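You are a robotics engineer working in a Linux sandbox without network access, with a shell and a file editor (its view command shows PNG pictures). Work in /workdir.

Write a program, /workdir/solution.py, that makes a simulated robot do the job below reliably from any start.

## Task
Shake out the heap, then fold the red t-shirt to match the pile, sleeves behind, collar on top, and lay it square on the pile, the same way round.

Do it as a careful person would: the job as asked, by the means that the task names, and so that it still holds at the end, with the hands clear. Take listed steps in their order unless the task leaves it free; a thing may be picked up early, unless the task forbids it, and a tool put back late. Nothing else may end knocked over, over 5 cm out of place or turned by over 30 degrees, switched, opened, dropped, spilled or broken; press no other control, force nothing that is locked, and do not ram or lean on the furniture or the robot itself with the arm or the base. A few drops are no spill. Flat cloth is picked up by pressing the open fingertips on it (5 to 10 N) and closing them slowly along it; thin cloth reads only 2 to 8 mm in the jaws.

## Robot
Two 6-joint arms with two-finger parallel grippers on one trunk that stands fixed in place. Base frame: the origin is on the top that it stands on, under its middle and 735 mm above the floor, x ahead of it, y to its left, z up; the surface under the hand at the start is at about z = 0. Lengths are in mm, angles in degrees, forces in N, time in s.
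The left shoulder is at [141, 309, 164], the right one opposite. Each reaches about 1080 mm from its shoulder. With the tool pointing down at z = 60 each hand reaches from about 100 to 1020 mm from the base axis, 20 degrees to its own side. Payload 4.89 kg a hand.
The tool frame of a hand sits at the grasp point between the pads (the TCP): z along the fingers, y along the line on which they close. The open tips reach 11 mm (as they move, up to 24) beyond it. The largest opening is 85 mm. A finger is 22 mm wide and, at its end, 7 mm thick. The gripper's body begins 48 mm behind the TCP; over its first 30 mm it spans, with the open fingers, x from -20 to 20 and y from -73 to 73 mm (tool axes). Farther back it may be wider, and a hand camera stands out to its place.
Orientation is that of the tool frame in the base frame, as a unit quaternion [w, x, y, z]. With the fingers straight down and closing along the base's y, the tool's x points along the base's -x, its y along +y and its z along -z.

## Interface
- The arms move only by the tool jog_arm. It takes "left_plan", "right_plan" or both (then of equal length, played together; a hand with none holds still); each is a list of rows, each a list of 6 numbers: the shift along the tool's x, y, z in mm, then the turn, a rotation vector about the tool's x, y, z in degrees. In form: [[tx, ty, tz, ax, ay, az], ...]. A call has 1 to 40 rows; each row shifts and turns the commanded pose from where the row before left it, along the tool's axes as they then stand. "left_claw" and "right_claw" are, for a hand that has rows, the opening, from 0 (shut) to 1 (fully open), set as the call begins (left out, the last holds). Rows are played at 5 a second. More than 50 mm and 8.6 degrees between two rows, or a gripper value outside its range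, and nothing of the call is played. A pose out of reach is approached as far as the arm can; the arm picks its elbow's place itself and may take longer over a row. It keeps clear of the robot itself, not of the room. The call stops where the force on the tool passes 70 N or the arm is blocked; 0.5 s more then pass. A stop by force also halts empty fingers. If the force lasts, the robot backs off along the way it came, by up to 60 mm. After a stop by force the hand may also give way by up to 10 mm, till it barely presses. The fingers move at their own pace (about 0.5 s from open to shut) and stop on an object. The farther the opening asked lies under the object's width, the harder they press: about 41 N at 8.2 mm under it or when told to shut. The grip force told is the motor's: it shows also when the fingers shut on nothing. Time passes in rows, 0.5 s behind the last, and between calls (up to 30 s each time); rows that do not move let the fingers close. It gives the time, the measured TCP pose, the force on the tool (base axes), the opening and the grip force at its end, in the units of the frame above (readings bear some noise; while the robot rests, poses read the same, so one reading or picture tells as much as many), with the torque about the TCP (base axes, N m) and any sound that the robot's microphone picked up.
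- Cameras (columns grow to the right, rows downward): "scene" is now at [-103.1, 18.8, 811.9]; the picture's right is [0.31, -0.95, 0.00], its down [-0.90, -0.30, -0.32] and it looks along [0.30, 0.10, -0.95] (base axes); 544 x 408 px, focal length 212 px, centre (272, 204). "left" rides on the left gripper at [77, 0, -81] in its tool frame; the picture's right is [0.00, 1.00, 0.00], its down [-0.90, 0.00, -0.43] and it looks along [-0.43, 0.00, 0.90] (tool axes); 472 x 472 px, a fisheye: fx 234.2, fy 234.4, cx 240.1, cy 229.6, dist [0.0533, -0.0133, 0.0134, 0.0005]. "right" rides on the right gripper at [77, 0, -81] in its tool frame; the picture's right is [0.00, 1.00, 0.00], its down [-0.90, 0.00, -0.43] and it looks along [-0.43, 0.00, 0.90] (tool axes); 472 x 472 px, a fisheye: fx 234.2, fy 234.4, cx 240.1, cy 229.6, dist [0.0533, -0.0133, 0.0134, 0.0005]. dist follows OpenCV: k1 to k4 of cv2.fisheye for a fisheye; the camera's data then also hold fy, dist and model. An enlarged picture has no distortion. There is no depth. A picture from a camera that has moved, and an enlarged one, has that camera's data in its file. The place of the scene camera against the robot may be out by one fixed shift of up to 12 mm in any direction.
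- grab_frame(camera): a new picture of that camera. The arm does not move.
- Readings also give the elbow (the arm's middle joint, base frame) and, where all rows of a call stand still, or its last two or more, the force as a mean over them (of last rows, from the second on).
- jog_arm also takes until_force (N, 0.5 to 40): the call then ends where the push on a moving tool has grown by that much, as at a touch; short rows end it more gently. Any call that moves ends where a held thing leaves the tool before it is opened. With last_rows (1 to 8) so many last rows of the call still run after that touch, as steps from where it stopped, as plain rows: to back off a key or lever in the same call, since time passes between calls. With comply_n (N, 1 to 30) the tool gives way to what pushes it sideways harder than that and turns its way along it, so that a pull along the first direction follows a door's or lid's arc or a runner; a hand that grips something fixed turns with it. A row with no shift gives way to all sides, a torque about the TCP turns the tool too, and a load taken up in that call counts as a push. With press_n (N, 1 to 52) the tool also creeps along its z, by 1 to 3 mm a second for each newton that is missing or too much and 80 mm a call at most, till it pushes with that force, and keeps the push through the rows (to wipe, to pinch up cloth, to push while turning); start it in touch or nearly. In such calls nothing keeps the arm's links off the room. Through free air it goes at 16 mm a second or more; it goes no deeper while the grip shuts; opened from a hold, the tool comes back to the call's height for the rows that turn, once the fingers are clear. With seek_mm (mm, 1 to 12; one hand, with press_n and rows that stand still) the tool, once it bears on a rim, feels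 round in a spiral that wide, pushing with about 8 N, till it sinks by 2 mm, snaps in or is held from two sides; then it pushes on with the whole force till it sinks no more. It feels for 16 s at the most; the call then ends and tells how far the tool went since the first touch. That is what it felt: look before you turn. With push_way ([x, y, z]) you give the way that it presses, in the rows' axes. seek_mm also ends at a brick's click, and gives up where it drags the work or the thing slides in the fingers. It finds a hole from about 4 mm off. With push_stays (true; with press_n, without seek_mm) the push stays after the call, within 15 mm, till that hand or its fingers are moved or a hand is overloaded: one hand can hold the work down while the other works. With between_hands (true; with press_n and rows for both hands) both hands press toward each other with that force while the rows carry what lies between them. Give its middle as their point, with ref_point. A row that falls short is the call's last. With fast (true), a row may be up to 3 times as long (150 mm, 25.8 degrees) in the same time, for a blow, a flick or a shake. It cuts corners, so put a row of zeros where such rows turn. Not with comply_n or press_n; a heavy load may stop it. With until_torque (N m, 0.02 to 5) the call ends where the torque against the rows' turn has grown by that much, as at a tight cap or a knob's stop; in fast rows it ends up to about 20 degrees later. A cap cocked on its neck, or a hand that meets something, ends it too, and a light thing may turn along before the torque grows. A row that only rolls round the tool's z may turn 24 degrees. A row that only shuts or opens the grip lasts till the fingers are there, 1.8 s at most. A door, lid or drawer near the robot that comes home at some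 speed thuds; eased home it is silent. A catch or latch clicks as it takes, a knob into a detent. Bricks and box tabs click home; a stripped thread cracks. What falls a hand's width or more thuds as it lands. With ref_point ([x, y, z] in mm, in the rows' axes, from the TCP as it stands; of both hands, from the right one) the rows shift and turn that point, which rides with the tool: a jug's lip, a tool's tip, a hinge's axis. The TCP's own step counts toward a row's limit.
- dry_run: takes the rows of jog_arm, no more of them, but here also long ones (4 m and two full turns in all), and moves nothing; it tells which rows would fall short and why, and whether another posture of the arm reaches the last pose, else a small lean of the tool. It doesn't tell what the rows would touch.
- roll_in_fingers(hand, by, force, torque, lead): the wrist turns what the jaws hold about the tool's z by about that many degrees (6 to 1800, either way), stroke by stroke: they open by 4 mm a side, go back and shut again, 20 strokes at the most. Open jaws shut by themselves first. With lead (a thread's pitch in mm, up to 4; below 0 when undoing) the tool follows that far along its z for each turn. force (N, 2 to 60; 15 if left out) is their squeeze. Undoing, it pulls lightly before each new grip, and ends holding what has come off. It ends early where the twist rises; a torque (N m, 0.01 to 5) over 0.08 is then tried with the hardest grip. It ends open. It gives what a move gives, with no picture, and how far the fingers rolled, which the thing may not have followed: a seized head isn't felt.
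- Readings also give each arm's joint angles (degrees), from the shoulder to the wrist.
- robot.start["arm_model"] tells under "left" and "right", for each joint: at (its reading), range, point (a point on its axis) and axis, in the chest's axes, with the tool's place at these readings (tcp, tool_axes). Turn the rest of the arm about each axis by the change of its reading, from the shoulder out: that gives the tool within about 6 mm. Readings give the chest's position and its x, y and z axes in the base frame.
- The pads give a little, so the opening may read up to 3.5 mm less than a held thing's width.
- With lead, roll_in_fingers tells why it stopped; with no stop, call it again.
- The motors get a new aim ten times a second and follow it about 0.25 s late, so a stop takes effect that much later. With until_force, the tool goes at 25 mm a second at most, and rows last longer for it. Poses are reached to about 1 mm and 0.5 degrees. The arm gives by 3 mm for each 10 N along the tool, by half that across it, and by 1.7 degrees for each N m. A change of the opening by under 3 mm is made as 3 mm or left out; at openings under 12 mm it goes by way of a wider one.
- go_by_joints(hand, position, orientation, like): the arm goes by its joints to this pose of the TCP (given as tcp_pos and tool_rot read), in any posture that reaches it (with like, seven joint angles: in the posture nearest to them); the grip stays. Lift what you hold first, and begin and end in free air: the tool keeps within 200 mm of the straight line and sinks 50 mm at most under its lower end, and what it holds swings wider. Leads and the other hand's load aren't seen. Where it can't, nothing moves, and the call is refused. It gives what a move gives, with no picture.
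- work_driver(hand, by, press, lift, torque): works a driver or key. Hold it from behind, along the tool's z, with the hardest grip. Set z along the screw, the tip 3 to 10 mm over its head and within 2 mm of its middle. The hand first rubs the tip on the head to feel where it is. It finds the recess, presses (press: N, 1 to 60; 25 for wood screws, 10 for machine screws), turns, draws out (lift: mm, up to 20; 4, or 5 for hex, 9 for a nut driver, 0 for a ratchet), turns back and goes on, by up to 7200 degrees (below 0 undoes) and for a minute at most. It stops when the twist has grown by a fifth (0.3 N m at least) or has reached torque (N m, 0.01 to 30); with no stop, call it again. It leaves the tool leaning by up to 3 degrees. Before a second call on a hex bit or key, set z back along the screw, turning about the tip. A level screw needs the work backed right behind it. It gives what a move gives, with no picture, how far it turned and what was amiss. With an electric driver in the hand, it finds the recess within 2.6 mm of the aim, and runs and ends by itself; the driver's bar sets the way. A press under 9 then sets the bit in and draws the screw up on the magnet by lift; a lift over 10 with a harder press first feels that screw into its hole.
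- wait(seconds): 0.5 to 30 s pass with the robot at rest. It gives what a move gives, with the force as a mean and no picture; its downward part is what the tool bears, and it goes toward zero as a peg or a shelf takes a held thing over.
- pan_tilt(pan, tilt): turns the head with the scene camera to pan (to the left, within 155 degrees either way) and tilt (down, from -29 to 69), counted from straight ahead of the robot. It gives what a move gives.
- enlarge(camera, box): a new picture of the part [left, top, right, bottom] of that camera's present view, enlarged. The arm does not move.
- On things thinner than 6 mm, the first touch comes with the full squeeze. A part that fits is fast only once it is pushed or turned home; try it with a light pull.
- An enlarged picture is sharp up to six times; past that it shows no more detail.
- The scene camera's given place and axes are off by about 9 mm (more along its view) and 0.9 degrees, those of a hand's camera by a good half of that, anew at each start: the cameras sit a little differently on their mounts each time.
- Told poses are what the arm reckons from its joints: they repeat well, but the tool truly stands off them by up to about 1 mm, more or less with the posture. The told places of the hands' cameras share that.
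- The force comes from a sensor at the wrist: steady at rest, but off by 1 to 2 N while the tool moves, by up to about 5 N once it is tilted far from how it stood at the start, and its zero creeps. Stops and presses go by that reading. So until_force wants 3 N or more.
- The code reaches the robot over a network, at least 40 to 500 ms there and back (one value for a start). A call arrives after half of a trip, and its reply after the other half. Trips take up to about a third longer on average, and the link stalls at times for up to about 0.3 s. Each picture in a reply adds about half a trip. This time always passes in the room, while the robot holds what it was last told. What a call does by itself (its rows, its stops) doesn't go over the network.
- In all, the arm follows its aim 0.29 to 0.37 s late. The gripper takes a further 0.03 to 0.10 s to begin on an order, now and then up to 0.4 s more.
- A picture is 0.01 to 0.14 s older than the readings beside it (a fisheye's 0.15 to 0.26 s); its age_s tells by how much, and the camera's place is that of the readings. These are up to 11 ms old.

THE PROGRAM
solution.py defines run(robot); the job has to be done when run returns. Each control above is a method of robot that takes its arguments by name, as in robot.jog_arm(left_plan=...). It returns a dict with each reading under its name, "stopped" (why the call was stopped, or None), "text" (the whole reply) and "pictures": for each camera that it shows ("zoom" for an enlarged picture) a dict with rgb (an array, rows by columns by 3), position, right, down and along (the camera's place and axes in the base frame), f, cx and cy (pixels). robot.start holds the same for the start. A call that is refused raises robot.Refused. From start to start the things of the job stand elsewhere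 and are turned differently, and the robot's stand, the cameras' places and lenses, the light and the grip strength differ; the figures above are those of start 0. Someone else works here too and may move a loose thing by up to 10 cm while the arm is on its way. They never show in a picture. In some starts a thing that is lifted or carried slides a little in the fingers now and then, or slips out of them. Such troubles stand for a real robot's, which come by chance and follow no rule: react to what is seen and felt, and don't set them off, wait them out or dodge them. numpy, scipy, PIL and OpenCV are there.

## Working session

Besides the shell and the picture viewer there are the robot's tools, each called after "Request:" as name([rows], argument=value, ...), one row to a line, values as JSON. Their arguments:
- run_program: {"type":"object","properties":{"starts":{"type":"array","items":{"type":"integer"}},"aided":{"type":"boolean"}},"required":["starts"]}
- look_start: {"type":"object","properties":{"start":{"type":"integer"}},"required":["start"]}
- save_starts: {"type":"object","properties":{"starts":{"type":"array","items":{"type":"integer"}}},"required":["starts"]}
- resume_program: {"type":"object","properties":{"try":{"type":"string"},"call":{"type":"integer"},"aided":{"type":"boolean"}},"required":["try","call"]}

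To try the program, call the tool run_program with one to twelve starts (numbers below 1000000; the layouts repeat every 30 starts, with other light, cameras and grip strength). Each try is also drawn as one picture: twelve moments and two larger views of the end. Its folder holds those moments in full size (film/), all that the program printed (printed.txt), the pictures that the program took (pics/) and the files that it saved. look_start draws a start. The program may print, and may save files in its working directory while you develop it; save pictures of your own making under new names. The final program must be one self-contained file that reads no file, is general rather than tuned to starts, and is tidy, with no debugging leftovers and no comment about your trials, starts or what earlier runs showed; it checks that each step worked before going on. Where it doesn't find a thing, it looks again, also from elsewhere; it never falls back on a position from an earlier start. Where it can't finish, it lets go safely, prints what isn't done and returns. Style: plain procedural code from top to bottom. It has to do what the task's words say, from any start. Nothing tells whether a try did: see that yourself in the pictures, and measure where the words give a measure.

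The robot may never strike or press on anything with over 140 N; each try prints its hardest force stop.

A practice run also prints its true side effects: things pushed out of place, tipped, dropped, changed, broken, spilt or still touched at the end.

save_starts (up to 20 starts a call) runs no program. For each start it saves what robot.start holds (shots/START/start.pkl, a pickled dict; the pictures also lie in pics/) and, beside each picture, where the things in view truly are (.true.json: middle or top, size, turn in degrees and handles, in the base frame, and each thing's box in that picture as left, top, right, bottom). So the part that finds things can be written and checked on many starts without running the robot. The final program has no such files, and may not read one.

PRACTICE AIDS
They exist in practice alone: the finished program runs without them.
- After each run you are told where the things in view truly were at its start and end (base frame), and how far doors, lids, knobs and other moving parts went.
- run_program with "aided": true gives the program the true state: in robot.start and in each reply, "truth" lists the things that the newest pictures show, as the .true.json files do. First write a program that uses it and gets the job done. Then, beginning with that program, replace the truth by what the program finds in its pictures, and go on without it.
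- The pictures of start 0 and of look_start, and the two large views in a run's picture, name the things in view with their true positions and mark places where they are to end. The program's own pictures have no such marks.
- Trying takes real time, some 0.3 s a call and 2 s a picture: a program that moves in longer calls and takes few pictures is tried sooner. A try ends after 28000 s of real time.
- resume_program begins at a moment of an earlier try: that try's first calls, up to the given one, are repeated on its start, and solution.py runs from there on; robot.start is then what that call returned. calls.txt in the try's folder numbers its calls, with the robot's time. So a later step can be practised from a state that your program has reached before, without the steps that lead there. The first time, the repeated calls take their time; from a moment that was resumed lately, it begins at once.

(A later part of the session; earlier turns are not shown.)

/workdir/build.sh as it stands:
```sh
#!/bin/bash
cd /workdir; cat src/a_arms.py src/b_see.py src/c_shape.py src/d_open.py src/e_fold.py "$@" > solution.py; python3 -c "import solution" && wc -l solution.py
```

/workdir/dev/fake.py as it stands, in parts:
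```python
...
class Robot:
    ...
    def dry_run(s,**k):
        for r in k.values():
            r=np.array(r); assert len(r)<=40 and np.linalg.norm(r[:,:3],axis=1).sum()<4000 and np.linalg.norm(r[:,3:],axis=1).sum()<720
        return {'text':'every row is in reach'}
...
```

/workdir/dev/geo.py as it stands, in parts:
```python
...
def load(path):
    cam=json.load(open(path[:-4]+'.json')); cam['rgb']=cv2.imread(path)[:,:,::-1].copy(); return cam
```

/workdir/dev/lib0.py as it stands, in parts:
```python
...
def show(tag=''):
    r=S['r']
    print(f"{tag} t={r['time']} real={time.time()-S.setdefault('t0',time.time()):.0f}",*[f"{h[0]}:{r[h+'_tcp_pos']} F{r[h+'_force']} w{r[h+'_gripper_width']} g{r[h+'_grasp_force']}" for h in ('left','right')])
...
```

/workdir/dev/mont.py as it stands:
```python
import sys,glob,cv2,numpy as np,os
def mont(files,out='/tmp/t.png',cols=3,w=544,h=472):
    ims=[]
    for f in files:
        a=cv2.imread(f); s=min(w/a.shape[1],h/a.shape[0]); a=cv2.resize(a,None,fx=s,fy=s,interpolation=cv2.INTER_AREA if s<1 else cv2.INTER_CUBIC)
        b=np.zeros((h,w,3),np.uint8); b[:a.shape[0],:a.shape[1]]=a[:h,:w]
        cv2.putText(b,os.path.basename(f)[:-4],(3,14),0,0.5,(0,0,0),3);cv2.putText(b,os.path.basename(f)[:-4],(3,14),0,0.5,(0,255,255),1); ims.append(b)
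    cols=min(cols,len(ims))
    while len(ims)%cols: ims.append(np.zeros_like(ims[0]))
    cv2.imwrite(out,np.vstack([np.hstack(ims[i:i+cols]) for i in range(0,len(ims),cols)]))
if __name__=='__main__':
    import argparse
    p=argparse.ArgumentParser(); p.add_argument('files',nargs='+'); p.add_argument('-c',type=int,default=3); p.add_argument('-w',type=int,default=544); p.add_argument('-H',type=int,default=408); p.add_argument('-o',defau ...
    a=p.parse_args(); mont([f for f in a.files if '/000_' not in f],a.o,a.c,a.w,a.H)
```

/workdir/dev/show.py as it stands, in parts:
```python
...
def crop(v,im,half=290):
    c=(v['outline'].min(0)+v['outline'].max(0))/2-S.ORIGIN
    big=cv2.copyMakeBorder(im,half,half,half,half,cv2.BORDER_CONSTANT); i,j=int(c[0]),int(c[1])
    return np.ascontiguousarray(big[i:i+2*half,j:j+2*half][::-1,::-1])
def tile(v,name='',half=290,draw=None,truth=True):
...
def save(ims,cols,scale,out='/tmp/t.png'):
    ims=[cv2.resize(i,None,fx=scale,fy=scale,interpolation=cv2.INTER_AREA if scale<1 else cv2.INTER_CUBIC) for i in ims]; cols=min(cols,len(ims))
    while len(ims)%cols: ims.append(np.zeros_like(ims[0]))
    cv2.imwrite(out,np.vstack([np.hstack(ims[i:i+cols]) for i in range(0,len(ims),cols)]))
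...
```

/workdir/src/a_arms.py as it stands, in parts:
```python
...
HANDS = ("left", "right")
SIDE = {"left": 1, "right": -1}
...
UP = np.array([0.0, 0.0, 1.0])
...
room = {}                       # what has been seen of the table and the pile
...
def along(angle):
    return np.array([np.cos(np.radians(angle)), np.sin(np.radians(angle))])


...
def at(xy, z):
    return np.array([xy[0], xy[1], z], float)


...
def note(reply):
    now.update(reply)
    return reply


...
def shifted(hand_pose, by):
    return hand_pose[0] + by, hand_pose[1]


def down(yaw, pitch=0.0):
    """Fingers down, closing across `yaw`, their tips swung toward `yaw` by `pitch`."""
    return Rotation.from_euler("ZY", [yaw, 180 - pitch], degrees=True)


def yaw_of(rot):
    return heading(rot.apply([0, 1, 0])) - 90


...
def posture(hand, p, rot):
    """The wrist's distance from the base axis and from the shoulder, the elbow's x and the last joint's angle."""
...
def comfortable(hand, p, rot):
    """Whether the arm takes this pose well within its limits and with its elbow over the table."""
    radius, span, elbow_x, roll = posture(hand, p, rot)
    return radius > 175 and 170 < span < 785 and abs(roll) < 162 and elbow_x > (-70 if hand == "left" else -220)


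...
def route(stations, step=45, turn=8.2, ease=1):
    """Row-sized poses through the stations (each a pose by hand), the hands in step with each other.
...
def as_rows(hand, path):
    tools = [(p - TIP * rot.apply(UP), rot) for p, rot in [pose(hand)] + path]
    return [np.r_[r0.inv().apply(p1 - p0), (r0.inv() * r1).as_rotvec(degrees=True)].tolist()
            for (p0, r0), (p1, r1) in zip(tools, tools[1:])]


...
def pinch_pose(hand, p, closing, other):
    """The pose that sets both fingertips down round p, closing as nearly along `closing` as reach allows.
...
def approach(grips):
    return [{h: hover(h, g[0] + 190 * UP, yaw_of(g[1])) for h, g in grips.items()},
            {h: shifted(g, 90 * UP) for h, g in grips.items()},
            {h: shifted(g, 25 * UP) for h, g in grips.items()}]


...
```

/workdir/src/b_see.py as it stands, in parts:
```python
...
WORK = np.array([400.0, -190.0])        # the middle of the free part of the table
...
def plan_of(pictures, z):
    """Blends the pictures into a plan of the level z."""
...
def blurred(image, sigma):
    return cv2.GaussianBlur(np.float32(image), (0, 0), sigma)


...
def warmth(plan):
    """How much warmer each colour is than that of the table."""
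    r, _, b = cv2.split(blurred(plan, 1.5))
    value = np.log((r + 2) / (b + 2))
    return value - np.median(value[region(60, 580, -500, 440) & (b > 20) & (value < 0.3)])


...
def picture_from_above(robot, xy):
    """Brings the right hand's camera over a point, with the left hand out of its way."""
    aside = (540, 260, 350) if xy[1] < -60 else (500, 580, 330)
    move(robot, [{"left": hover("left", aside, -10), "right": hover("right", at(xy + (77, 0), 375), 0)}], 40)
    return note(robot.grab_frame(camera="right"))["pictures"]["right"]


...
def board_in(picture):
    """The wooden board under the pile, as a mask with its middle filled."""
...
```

View /tmp/t.png

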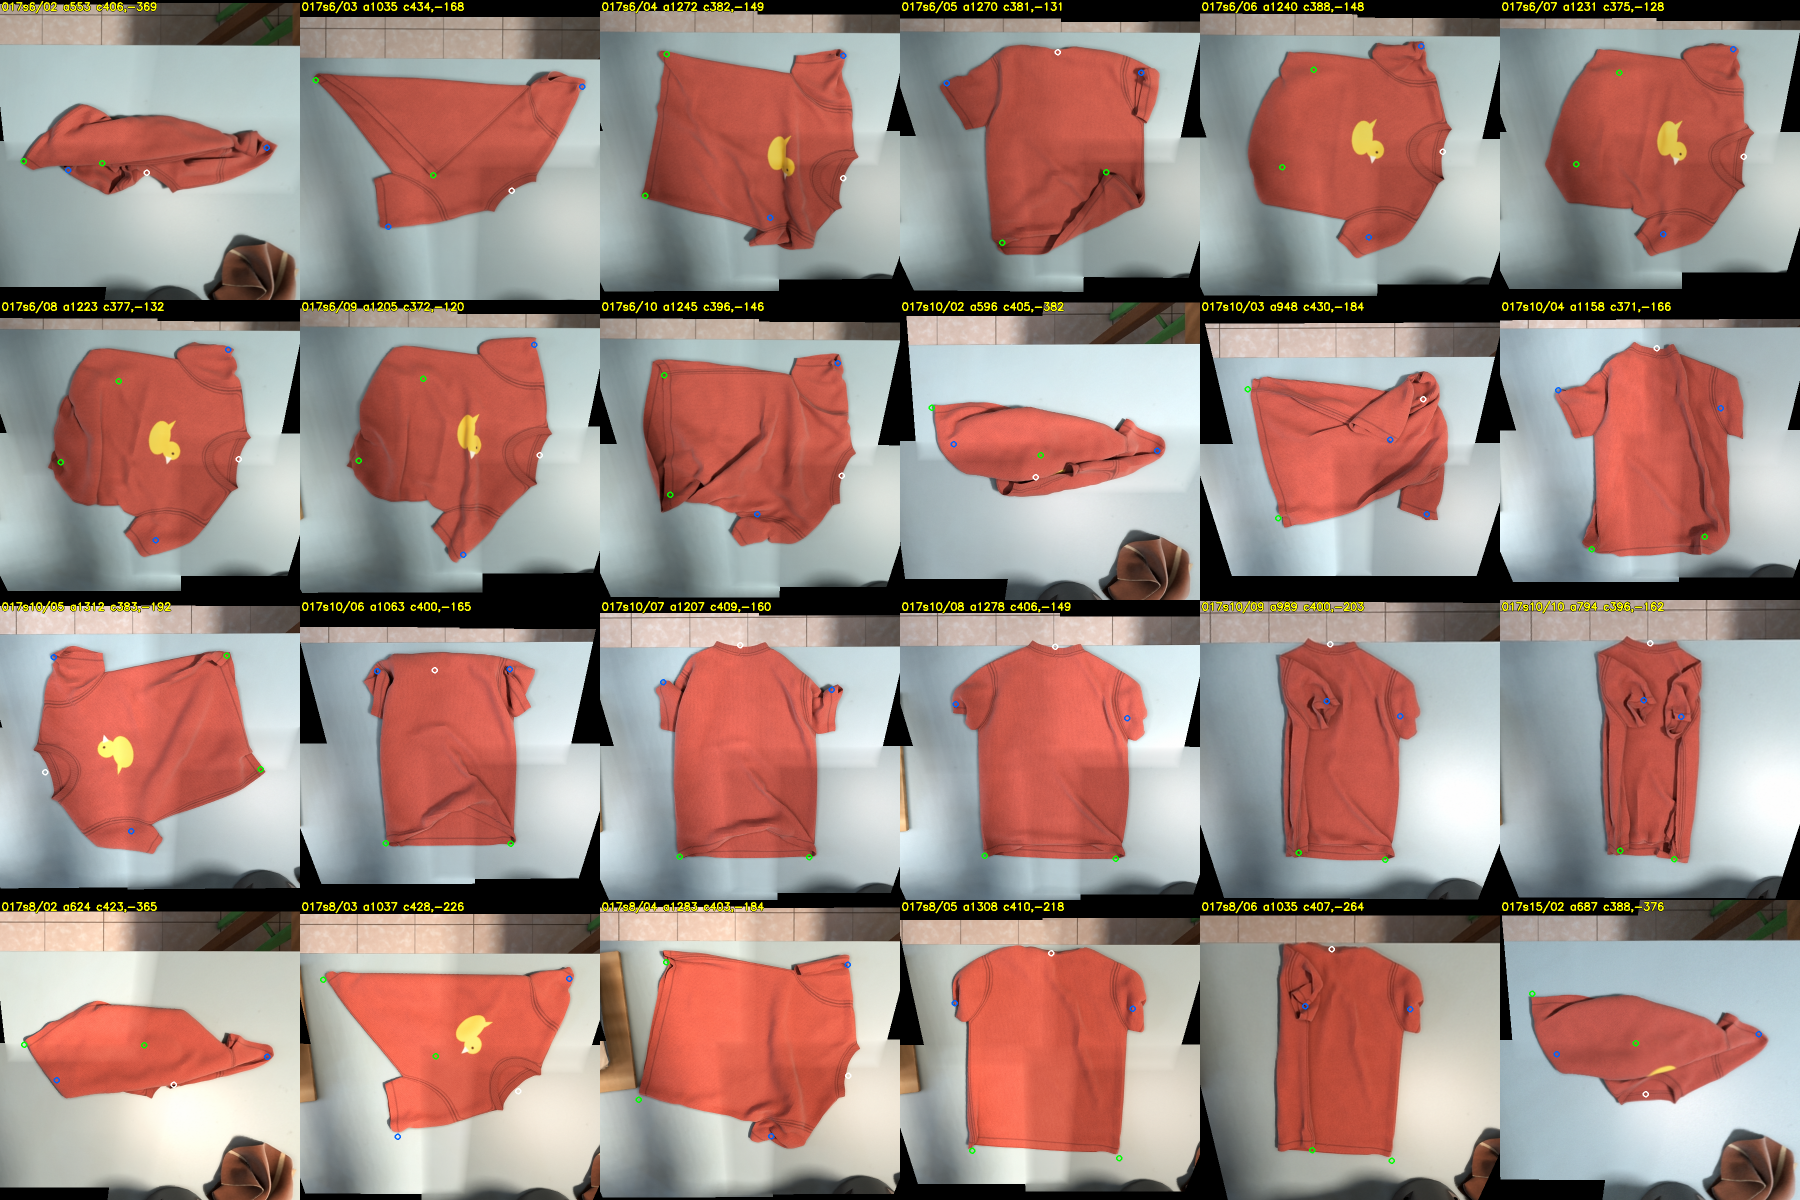

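View /tmp/t2.png

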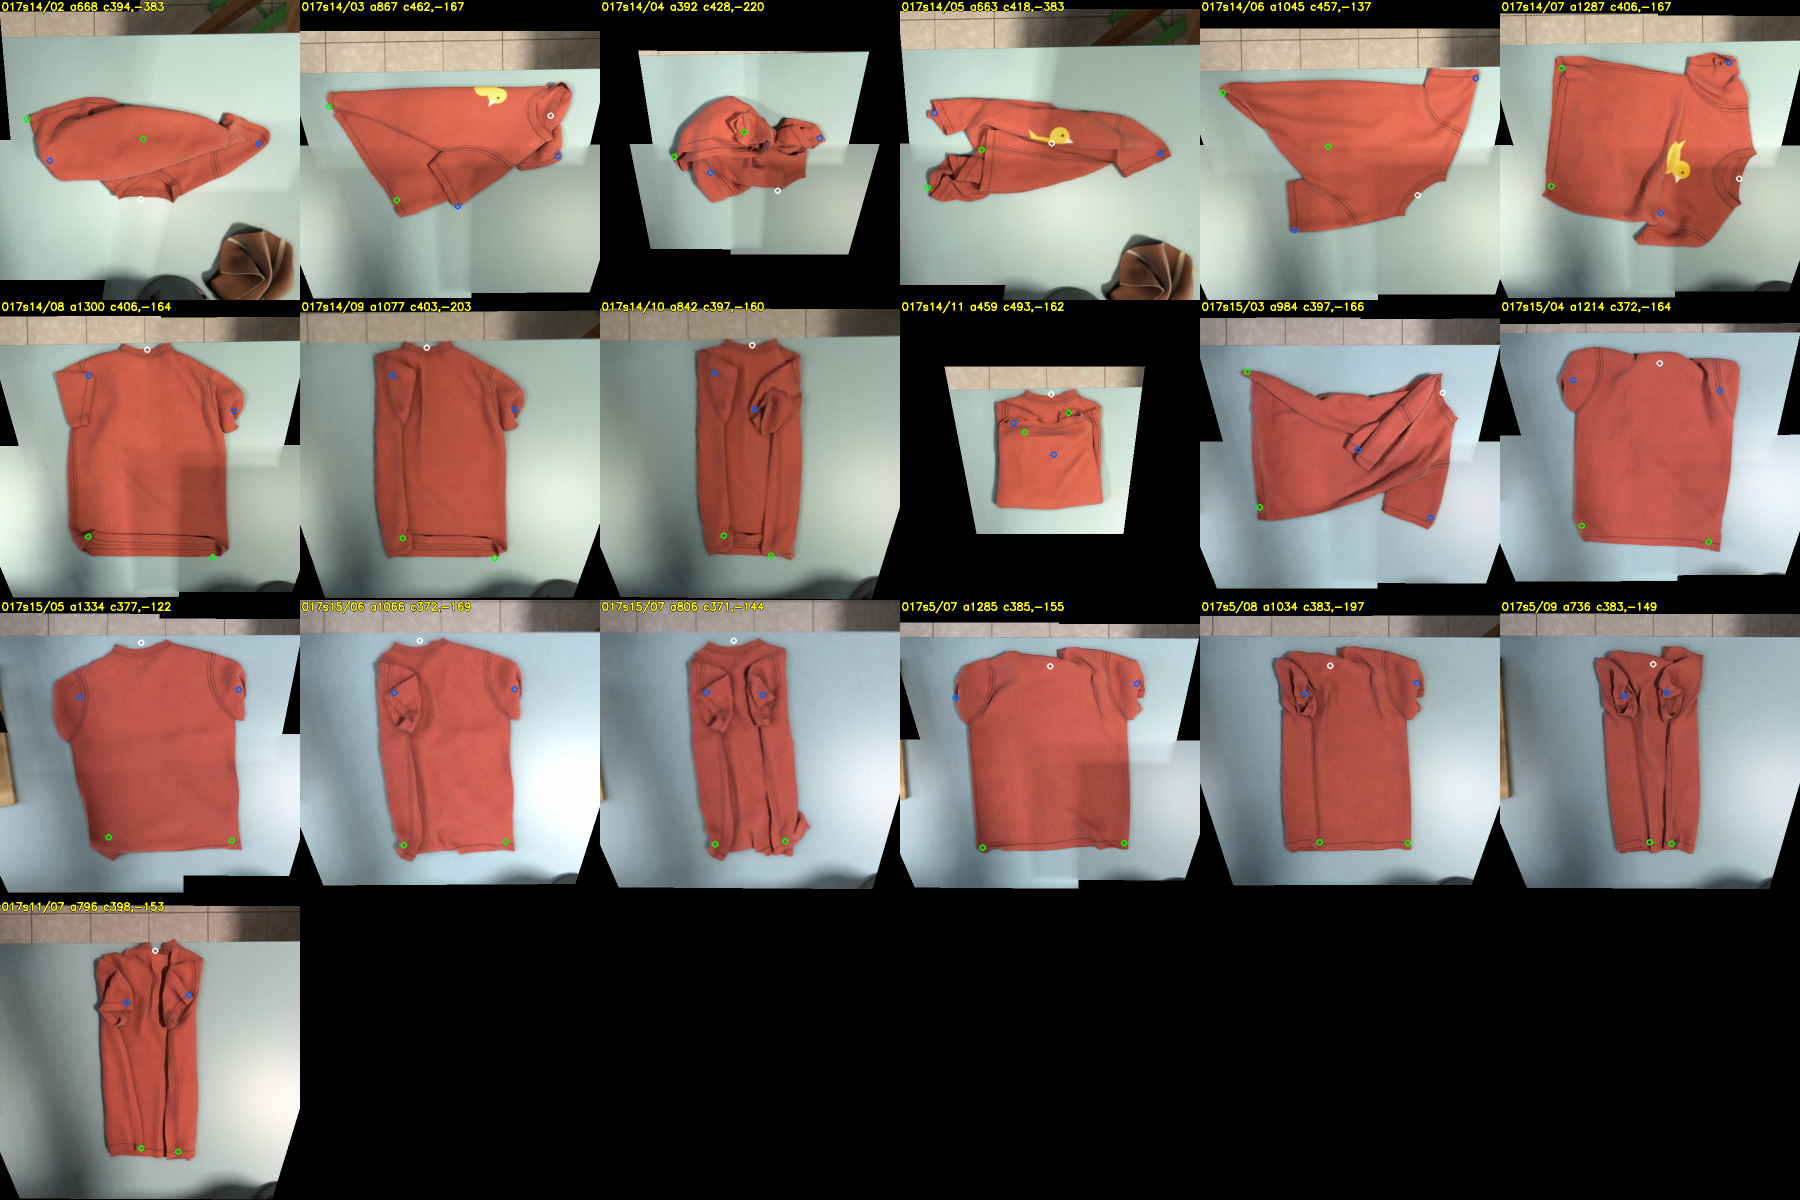

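```bash
cd /workdir; head -c 2500 runs/017_start7/calls.txt; echo; echo ...; tail -n 6 runs/017_start7/calls.txt | cut -c1-600; echo; tail -n 5 runs/017_start4/calls.txt | cut -c1-500; ls runs/017_start7 runs/017_start7/pics | head -60
```

```text
1 2.7 s jog_arm
2 2.9 s grab_frame
3 5.0 s pan_tilt
4 8.0 s jog_arm
5 8.3 s grab_frame
6 9.9 s jog_arm
7 10.1 s grab_frame
8 12.9 s jog_arm
9 13.1 s grab_frame
10 13.5 s enlarge
11 13.8 s enlarge
12 14.1 s enlarge
13 14.4 s enlarge
14 15.2 s dry_run
15 15.4 s dry_run
16 18.2 s jog_arm
17 19.4 s jog_arm
18 25.3 s jog_arm
19 30.2 s jog_arm
20 34.5 s jog_arm
21 40.5 s jog_arm
22 42.6 s jog_arm
23 46.0 s jog_arm
24 46.2 s grab_frame
25 46.6 s enlarge
26 46.9 s enlarge
27 47.2 s enlarge
28 47.5 s enlarge
29 48.2 s dry_run
30 53.1 s jog_arm
31 54.3 s jog_arm
32 60.2 s jog_arm
33 64.0 s jog_arm
34 66.9 s jog_arm
35 68.8 s jog_arm
36 69.8 s jog_arm
37 70.8 s jog_arm
38 71.8 s jog_arm
39 72.9 s jog_arm
40 74.0 s jog_arm
41 75.0 s jog_arm
42 76.1 s jog_arm
43 76.3 s grab_frame
44 78.2 s jog_arm
45 80.8 s jog_arm
46 84.7 s jog_arm
47 86.7 s jog_arm
48 89.8 s jog_arm
49 90.0 s grab_frame
50 90.4 s enlarge
51 90.7 s enlarge
52 91.0 s enlarge
53 91.3 s enlarge
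54 92.0 s dry_run
55 95.5 s jog_arm
56 96.7 s jog_arm
57 98.0 s jog_arm
58 102.6 s jog_arm
59 103.6 s jog_arm
60 104.7 s jog_arm
61 104.8 s grab_frame
62 106.8 s jog_arm
63 109.5 s jog_arm
64 113.7 s jog_arm
65 115.9 s jog_arm
66 119.4 s jog_arm
67 119.6 s grab_frame
68 120.0 s enlarge
69 120.3 s enlarge
70 120.6 s enlarge
71 120.9 s enlarge
72 121.5 s dry_run
73 125.1 s jog_arm
74 126.4 s jog_arm
75 127.6 s jog_arm
76 130.1 s jog_arm
77 132.8 s jog_arm
78 135.9 s jog_arm
79 136.1 s grab_frame
80 136.5 s enlarge
81 136.8 s dry_run
82 137.1 s dry_run
83 141.7 s jog_arm
84 142.9 s jog_arm
85 144.2 s jog_arm
86 146.8 s jog_arm
87 148.8 s jog_arm
88 151.9 s jog_arm
89 152.1 s grab_frame
90 152.5 s enlarge
91 152.9 s dry_run
92 155.0 s jog_arm

...
87 148.8 s jog_arm
88 151.9 s jog_arm
89 152.1 s grab_frame
90 152.5 s enlarge
91 152.9 s dry_run
92 155.0 s jog_arm

111 178.1 s dry_run
112 181.7 s jog_arm
113 182.8 s jog_arm
114 183.9 s jog_arm
115 186.4 s jog_arm
runs/017_start7:
calls.txt
film
film.png
pics
printed.txt
solution.py
view01.pkl
view02.pkl
view03.pkl
view04.pkl
view05.pkl
view06.pkl

runs/017_start7/pics:
000_left.json
000_left.png
000_right.json
000_right.png
000_scene.json
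000_scene.png
002_right.json
002_right.png
006_right.json
006_right.png
008_right.json
008_right.png
010_right.json
010_right.png
012_zoom.json
012_zoom.png
013_zoom.json
013_zoom.png
014_zoom.json
014_zoom.png
015_zoom.json
015_zoom.png
031_right.json
031_right.png
032_zoom.json
032_zoom.png
033_zoom.json
033_zoom.png
034_zoom.json
034_zoom.png
035_zoom.json
035_zoom.png
054_scene.json
054_scene.png
062_right.json
062_right.png
063_zoom.json
063_zoom.png
064_zoom.json
064_zoom.png
065_zoom.json
065_zoom.png
066_zoom.json
066_zoom.png
076_scene.json
```

```bash
cd /workdir; python3 dev/mont.py runs/017_start{9,12,13}/pics/0*right.png -c 5 -w 360 -H 360
```

```text
(no output)
```

View /tmp/t.png

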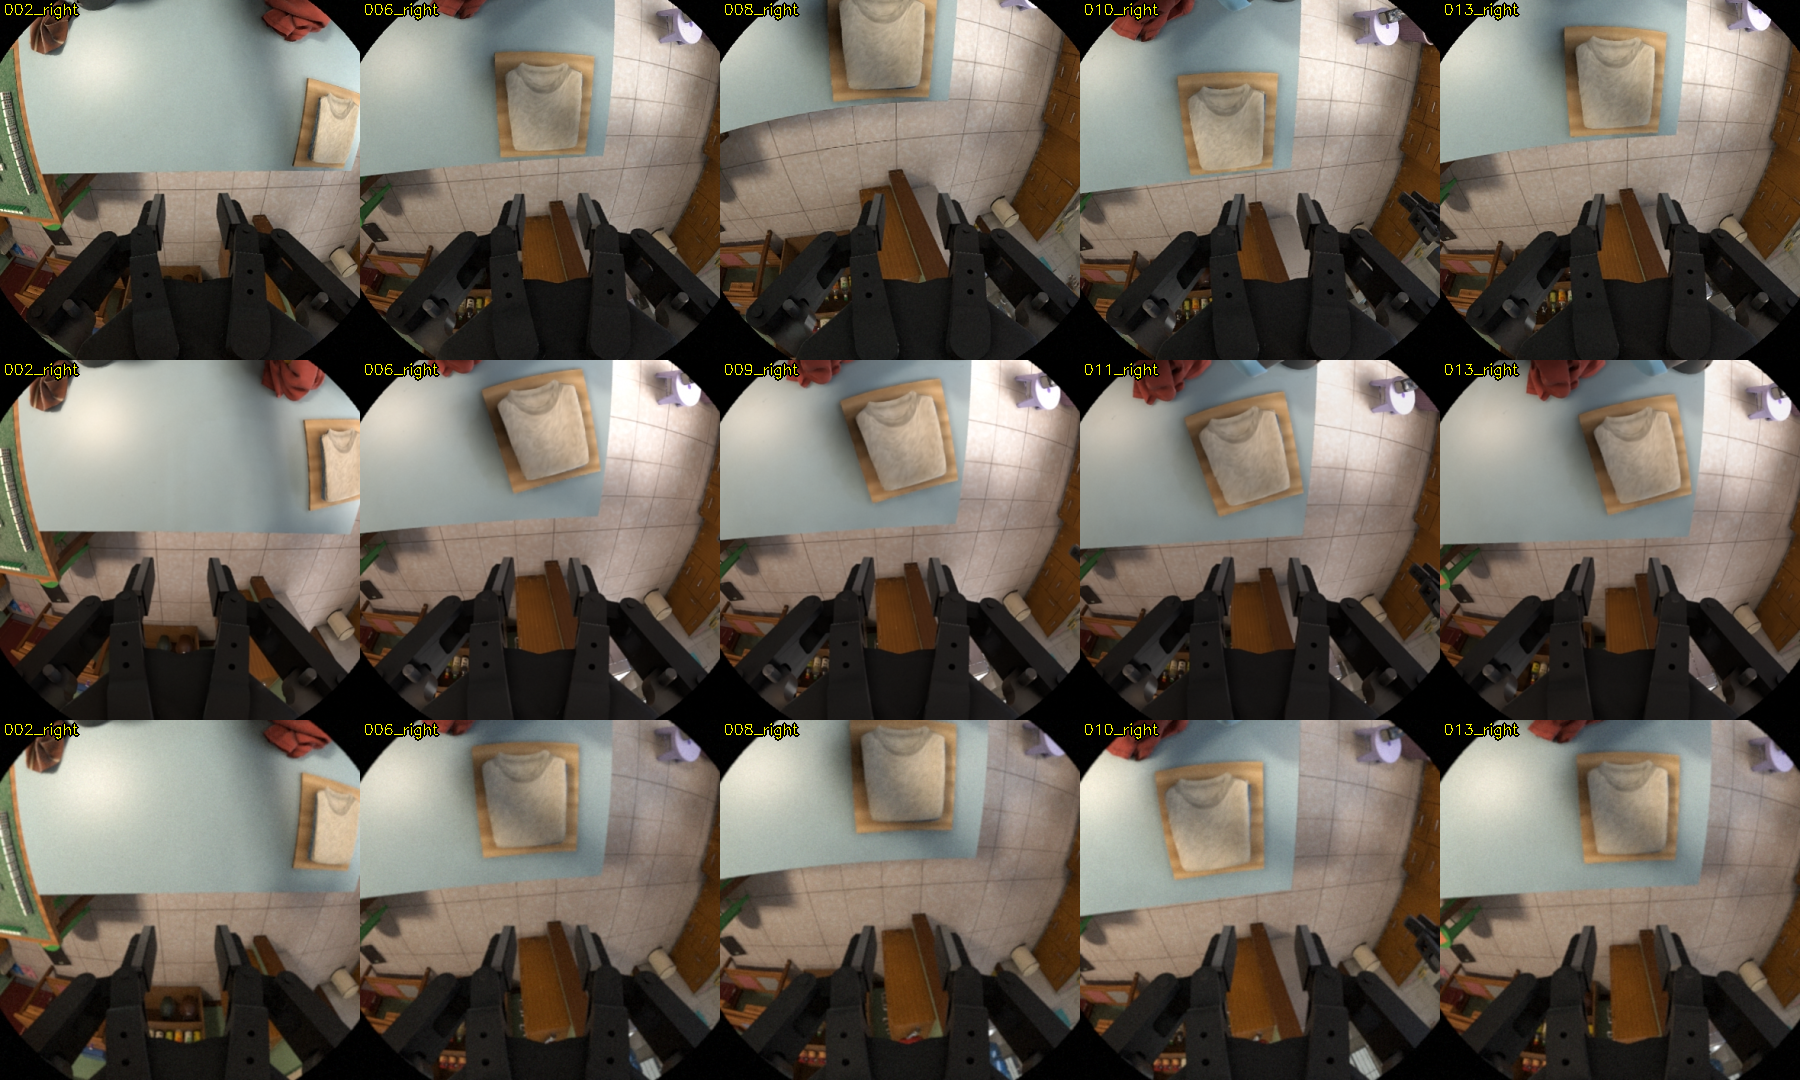

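```bash
cd /workdir; cat dev/geo.py | head -30; cat > /tmp/a.py <<'E'
import sys,glob,json; sys.path[:0]=['/workdir','/workdir/dev']
import numpy as np,cv2,geo,solution as S,show
ims=[]
for k in (9,12,13,4):
    f=sorted(glob.glob(f'/workdir/runs/017_start{k}/pics/0*right.png'))[2]
    S.room['edge']=622; pic=geo.load(f); b=S.board_in(pic); plan=S.plan_of([pic],44); w=S.warmth(plan)
    r,g,bl=cv2.split(S.blurred(plan,1.5))
    for im in (np.uint8(plan)[...,::-1], cv2.applyColorMap(np.uint8(np.clip((w+0.2)*200,0,255)),cv2.COLORMAP_JET),cv2.applyColorMap(np.uint8(np.clip((g-bl)/(r-bl+1e-3)*255,0,255)),cv2.COLORMAP_JET)):
        im=np.ascontiguousarray(im); cv2.drawContours(im,cv2.findContours(np.uint8(b),0,1)[0],-1,(255,255,255),1); ims.append(im[280:720,800:1240][::-1,::-1])
show.save(ims,6,0.65)
E
python3 /tmp/a.py
```

```text
import numpy as np, cv2, json, pickle
def project(cam,P):
    P=np.asarray(P,float)-np.asarray(cam['position'])
    x=P@np.asarray(cam['right']);y=P@np.asarray(cam['down']);z=P@np.asarray(cam['along'])
    if cam.get('model')=='fisheye':
        r=np.hypot(x,y)+1e-9; th=np.arctan2(r,z); k=cam['dist']
        td=th*(1+k[0]*th**2+k[1]*th**4+k[2]*th**6+k[3]*th**8)
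        return np.stack([cam['cx']+cam['f']*td*x/r, cam['cy']+cam.get('fy',cam['f'])*td*y/r],-1)
    z=np.maximum(z,1e-3)
    return np.stack([cam['cx']+cam['f']*x/z, cam['cy']+cam['f']*y/z],-1)
def topview(cam,x0=-300,x1=700,y0=-900,y1=600,s=1.0,z=0,grid=True):
    xs=np.arange(x1,x0,-s); ys=np.arange(y1,y0,-s)
    X,Y=np.meshgrid(xs,ys,indexing='ij')
    uv=project(cam,np.stack([X,Y,np.full_like(X,z,dtype=float)],-1)).astype(np.float32)-0.5
    im=cv2.remap(np.ascontiguousarray(cam['rgb'][:,:,::-1]),uv[...,0],uv[...,1],cv2.INTER_CUBIC)
    if grid:
        for x in range(int(np.ceil(x0/100))*100,int(x1),100):
            r=int((x1-x)/s); cv2.putText(im,str(x),(0,r),0,0.4,(0,255,255),1)
            for y in range(int(np.ceil(y0/100))*100,int(y1),100):
                c=int((y1-y)/s); cv2.drawMarker(im,(c,r),(0,255,255),cv2.MARKER_CROSS,6,1)
        for y in range(int(np.ceil(y0/100))*100,int(y1),100):
            c=int((y1-y)/s); cv2.putText(im,str(y),(c-10,10),0,0.4,(0,255,255),1)
    return im
def load(path):
    cam=json.load(open(path[:-4]+'.json')); cam['rgb']=cv2.imread(path)[:,:,::-1].copy(); return cam
```

View /tmp/t.png

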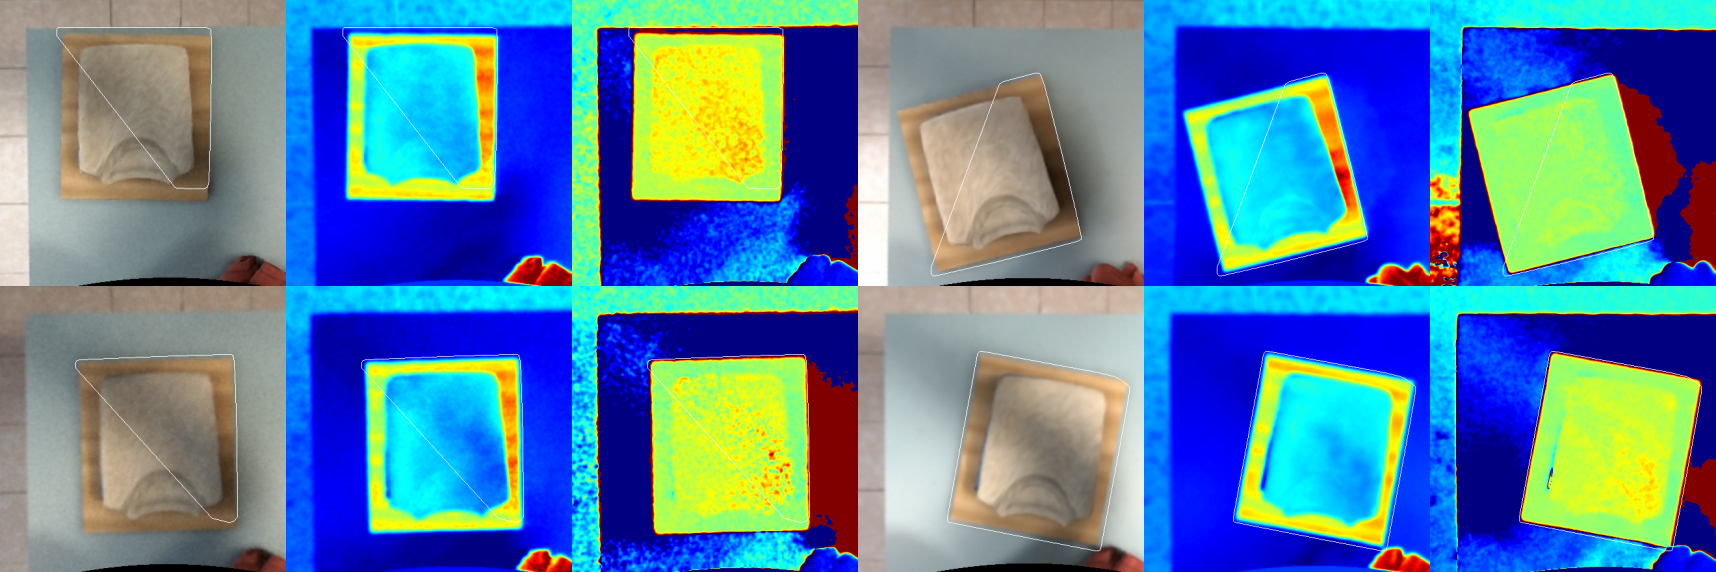

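```bash
cd /workdir; cat > dev/e10.py <<'E'

def txt(robot, stations):
    paths = route(stations, step=200, turn=45)
    t=robot.dry_run(**{h + "_plan": as_rows(h, p) for h, p in paths.items()})["text"]
    t=t.split('time:')[0].replace('\n',' ')
    return 'ok' if 'fall short' not in t else t[:230]
def run(robot):
    note(robot.start)
    picture_from_above(robot, WORK)
    for x,y in ((205,-157),(205,-205),(380,-157)):
      for sep in (110,135):
        for lean in (0,8,16):
            g={h:(np.array([x,y+SIDE[h]*sep/2,0.]),down(-SIDE[h]*90,lean)) for h in HANDS}
            st=[{h:shifted(g[h],k*UP) for h in HANDS} for k in (190,25,0)]
            print(x,y,sep,lean,[comfortable(h,*g[h]) for h in HANDS],txt(robot,st))
    for yc in (-160,-205):
      for name,pts in (('Lfar',{'left':(500,yc-185),'right':(220,yc-142)}),('Lnear',{'left':(220,yc-142),'right':(500,yc-185)})):
        pts={h:at(p,-1) for h,p in pts.items()}
        try:
            g = {h: pinch_pose(h, p, along(90), other) for (h, p), other in zip(pts.items(), reversed(pts.values()))}
            print(yc,name,[(round(yaw_of(q[1])),round(np.degrees(np.arccos(-q[1].apply(UP)[2])))) for q in g.values()],txt(robot,approach(g)+[g]))
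        except Trouble as t: print(yc,name,t)
E
./build.sh dev/e10.py; python3 dev/mont.py runs/017_start4/pics/*scene.png runs/017_start7/pics/*scene.png runs/017_start11/pics/*scene.png -c 4 -w 450 -H 340
```

```text
816 solution.py
```

Request:
run_program(starts=[8], aided=true)

```text
start 8: the program ran to its end; ended at 7 s after 24 calls; force stops 0; side effects: none; picture: runs/018_start8/film.png
truly, at the start (base frame, mm): red t-shirt middle [117.0, 111.0, 32.0], its own corners (two of the hem, then the upper outer ends) [[196.0, 115.0, 1.0], [124.0, 106.0, 1.0], [68.0, 209.0, 1.0], [172.0, 34.0, 1.0]], the middle of its top edge [33.0, 133.0, 5.0], 21% lying open; folded cream t-shirt middle [439.0, 182.0, 41.0], turned 99.0 degrees; folded blue t-shirt middle [437.0, 185.0, 20.0], turned 96.0 degrees; linen board middle [439.0, 187.0, 5.0], turned 97.0 degrees
truly, at the end (base frame, mm): red t-shirt middle [117.0, 111.0, 32.0], its own corners (two of the hem, then the upper outer ends) [[196.0, 115.0, 1.0], [124.0, 106.0, 1.0], [68.0, 209.0, 1.0], [172.0, 34.0, 1.0]], the middle of its top edge [33.0, 133.0, 5.0], 21% lying open; folded cream t-shirt middle [439.0, 182.0, 41.0], turned 99.0 degrees; folded blue t-shirt middle [437.0, 185.0, 20.0], turned 96.0 degrees; linen board middle [439.0, 187.0, 5.0], turned 97.0 degrees
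.False_] right hand would fall short: row 4, 5 (row 4: the arm would meet the robot's body; short by 14.0 mm and 0.0 degrees; no clear posture reaches the last pose from here; it does with the tool turned by [0.0, -15.0, 0.0] degrees about
205 -205 110 8 [np.True_, np.False_] right hand would fall short: row 4, 5 (row 4: the arm would meet the robot's body; short by 124.0 mm and 0.0 degrees; another posture of the arm reaches the last pose)
205 -205 110 16 [np.True_, np.False_] right hand would fall short: row 3, 4, 5 (row 3: the arm would meet the robot's body; short by 8.0 mm and 2.0 degrees; no clear posture reaches the last pose from here; it does with the tool turned by [-15.0, 0.0, 0.0] degrees abo
205 -205 135 0 [np.True_, np.False_] right hand would fall short: row 4, 5 (row 4: the arm would meet the robot's body; short by 21.0 mm and 0.0 degrees; another posture of the arm reaches the last pose)
205 -205 135 8 [np.True_, np.False_] right hand would fall short: row 4, 5 (row 4: the arm would meet the robot's body; short by 146.0 mm and 0.0 degrees; no clear posture reaches the last pose from here; it does with the tool turned by [-11.0, -11.0, -2.0] degrees a
205 -205 135 16 [np.True_, np.False_] right hand would fall short: row 3, 4, 5 (row 3: the arm would meet the robot's body; short by 17.0 mm and 4.0 degrees; no clear posture reaches the last pose from here; it does with the tool turned by [-15.0, 0.0, 0.0] degrees ab
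380 -157 110 0 [np.True_, np.True_] ok
380 -157 110 8 [np.True_, np.True_] ok
380 -157 110 16 [np.True_, np.True_] ok
380 -157 135 0 [np.True_, np.True_] ok
380 -157 135 8 [np.True_, np.True_] ok
380 -157 135 16 [np.True_, np.True_] ok
-160 Lfar [(0, 5), (0, 15)] ok
-160 Lnear [(0, 0), (0, 0)] left hand would fall short: row 5 (row 5: the arm would meet the other arm; short by 73.0 mm and 0.0 degrees; another posture of the arm reaches the last pose) right hand would fall short: row 5 (row 5: the arm would meet the othe
-205 Lfar [(0, 25), (0, 20)] left hand would fall short: row 5 (row 5: the arm would meet the other arm; short by 44.0 mm and 10.0 degrees; another posture of the arm reaches the last pose) right hand would fall short: row 5 (row 5: the arm would meet the oth
-205 Lnear [(0, 0), (0, 0)] left hand would fall short: row 5 (row 5: the arm would meet the other arm; short by 58.0 mm and 0.0 degrees; another posture of the arm reaches the last pose) right hand would fall short: row 5 (row 5: the arm would meet the othe
```

View /tmp/t.png

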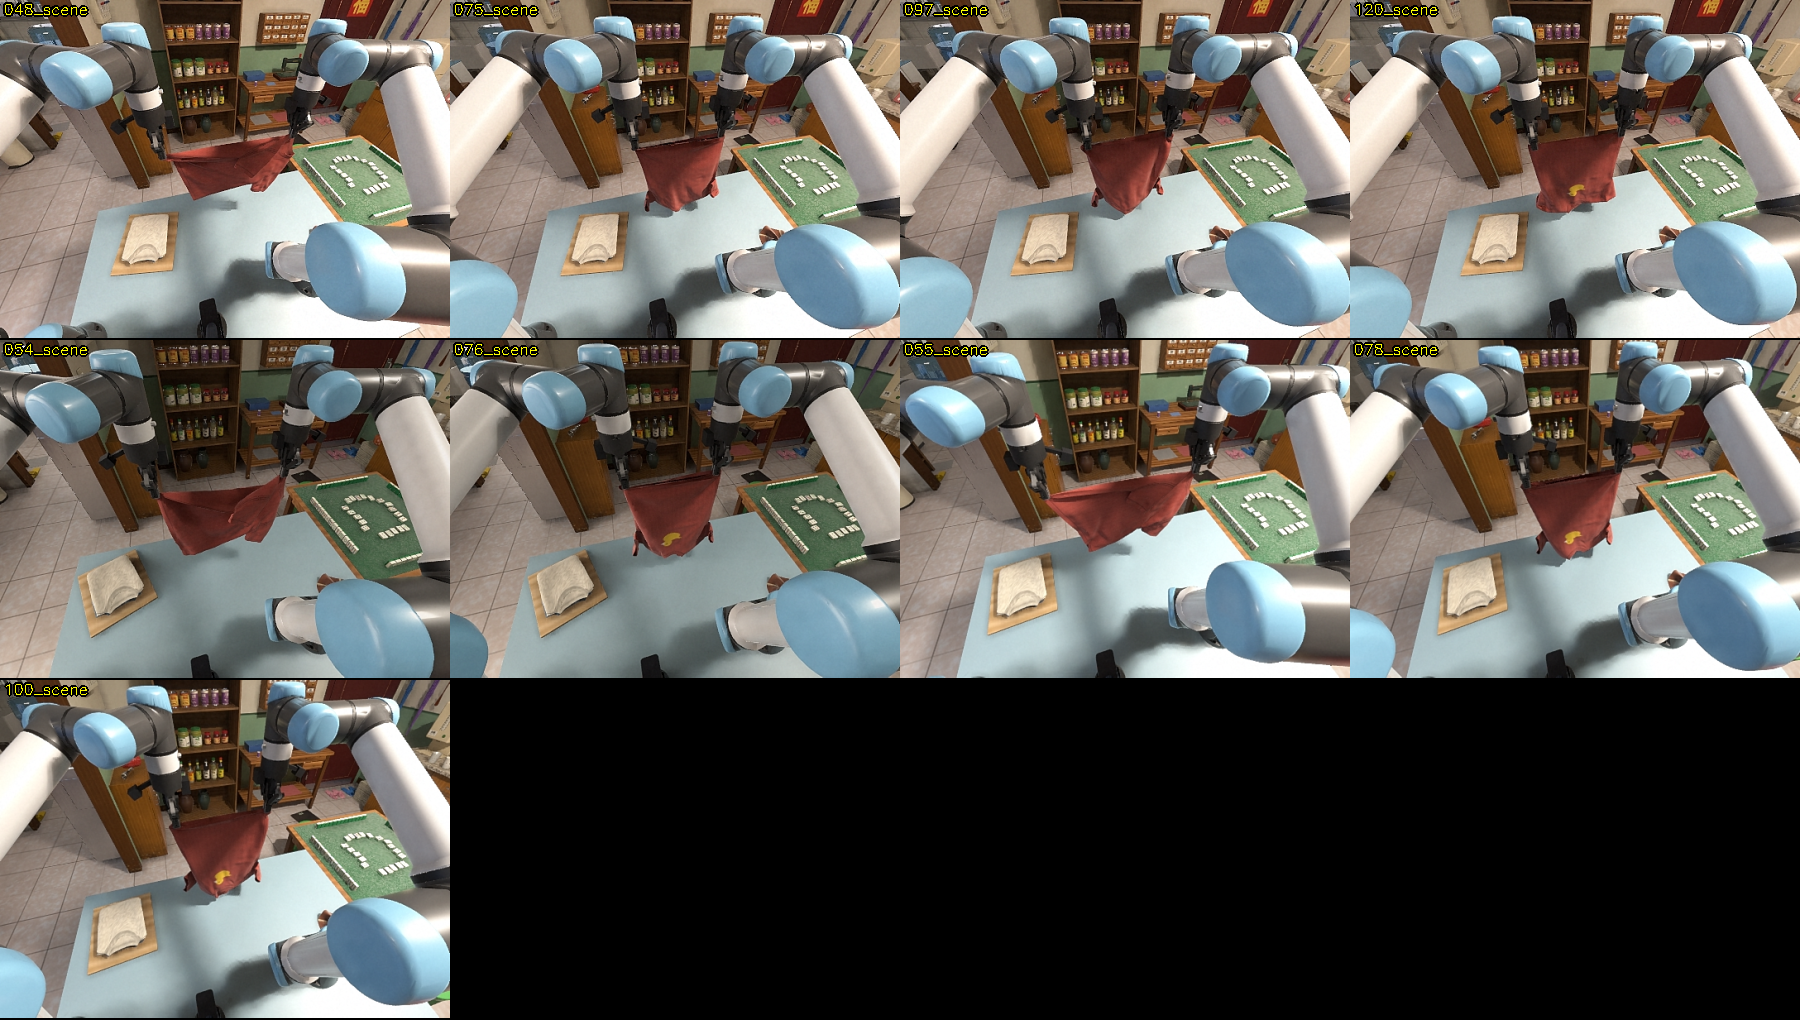

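```bash
cd /workdir; head -8 runs/018_start8/printed.txt | cut -c1-300; python3 - <<'E'
import sys; sys.path.insert(0,'/workdir')
import numpy as np, solution as S
for x,y,l in ((205,-224,0),(205,-212,0),(205,-212,8),(205,-224,8),(205,-260,0),(205,-272,0),(213,-311,0),(220,-302,0)):
    p=np.array([x,y,0.]); print(x,y,l,np.round(S.posture('right',p,S.down(90,l))))
for p,c in (((213,-311),(1,0)),((206,-225),(1,0)),((219,-297),(0,1)),((207,-297),(1,0))):
    g=S.pinch_pose('right',S.at(p,-1),np.array(c,float),np.array([210,0,0.])); print(p,round(S.yaw_of(g[1])),np.round(g[1].apply(S.UP),2),np.round(S.posture('right',*g)))
E
```

```text
205 -157 110 0 [np.True_, np.False_] ok
205 -157 110 8 [np.True_, np.False_] right hand would fall short: row 4, 5 (row 4: the arm would meet the robot's body; short by 13.0 mm and 0.0 degrees; no clear posture reaches the last pose from here; it does with the tool turned by [0.0, -15.0, -2.0] degrees abou
205 -157 110 16 [np.True_, np.False_] right hand would fall short: row 4, 5 (row 4: the arm would meet the robot's body; short by 70.0 mm and 0.0 degrees; another posture of the arm reaches the last pose)
205 -157 135 0 [np.True_, np.False_] right hand would fall short: row 5 (row 5: the arm would meet the robot's body; short by 13.0 mm and 0.0 degrees; no clear posture reaches the last pose from here; it does with the tool turned by [0.0, -15.0, 0.0] degrees about th
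205 -157 135 8 [np.True_, np.False_] right hand would fall short: row 4, 5 (row 4: the arm would meet the robot's body; short by 19.0 mm and 0.0 degrees; no clear posture reaches the last pose from here; it does with the tool turned by [0.0, -15.0, -2.0] degrees abou
205 -157 135 16 [np.True_, np.False_] right hand would fall short: row 4, 5 (row 4: the arm would meet the robot's body; short by 111.0 mm and 0.0 degrees; another posture of the arm reaches the last pose)
205 -205 110 0 [np.True_, np.False_] right hand would fall short: row 4, 5 (row 4: the arm would meet the robot's body; short by 14.0 mm and 0.0 degrees; no clear posture reaches the last pose from here; it does with the tool turned by [0.0, -15.0, 0.0] degrees about
205 -205 110 8 [np.True_, np.False_] right hand would fall short: row 4, 5 (row 4: the arm would meet the robot's body; short by 124.0 mm and 0.0 degrees; another posture of the arm reaches the last pose)
205 -224 0 [244. 145. -85.  70.]
205 -212 0 [254. 153. -64.  67.]
205 -212 8 [ 224.  124. -124.   77.]
205 -224 8 [ 215.  118. -153.   81.]
205 -260 0 [ 216.  122. -161.   81.]
205 -272 0 [ 207.  116. -188.   85.]
213 -311 0 [ 188.  106. -249.  100.]
220 -302 0 [ 199.  111. -215.   96.]
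(213, -311) 90 [-0.   -0.5  -0.87] [286. 184.   2.  57.]
(206, -225) 90 [-0.   -0.17 -0.98] [282. 183. -22.  59.]
(219, -297) 0 [-0.26  0.   -0.97] [259. 173. -93.   3.]
(207, -297) 90 [-0.   -0.42 -0.91] [277. 177. -19.  58.]
```

```bash
cd /workdir; cat > /tmp/a.py <<'E'
import sys,glob,json; sys.path[:0]=['/workdir','/workdir/dev']
import numpy as np,cv2,geo,solution as S,show
ims=[]
for f in ['4/view03','5/view03','15/view03','10/view03','14/view03','8/view04']:
    v=show.load(f'/workdir/runs/017_start{f}.pkl')
    L=np.log(v['plan'][...,0]+5); s=S.blurred(L,1.0); d=S.blurred(L,3.5)-s
    ims.append(show.tile(v,f,270)); ims.append(show.crop(v,cv2.cvtColor(np.uint8(np.clip(128+d*1500,0,255)),cv2.COLOR_GRAY2BGR),270))
show.save(ims,4,0.85)
E
python3 /tmp/a.py
```

```text
(no output)
```

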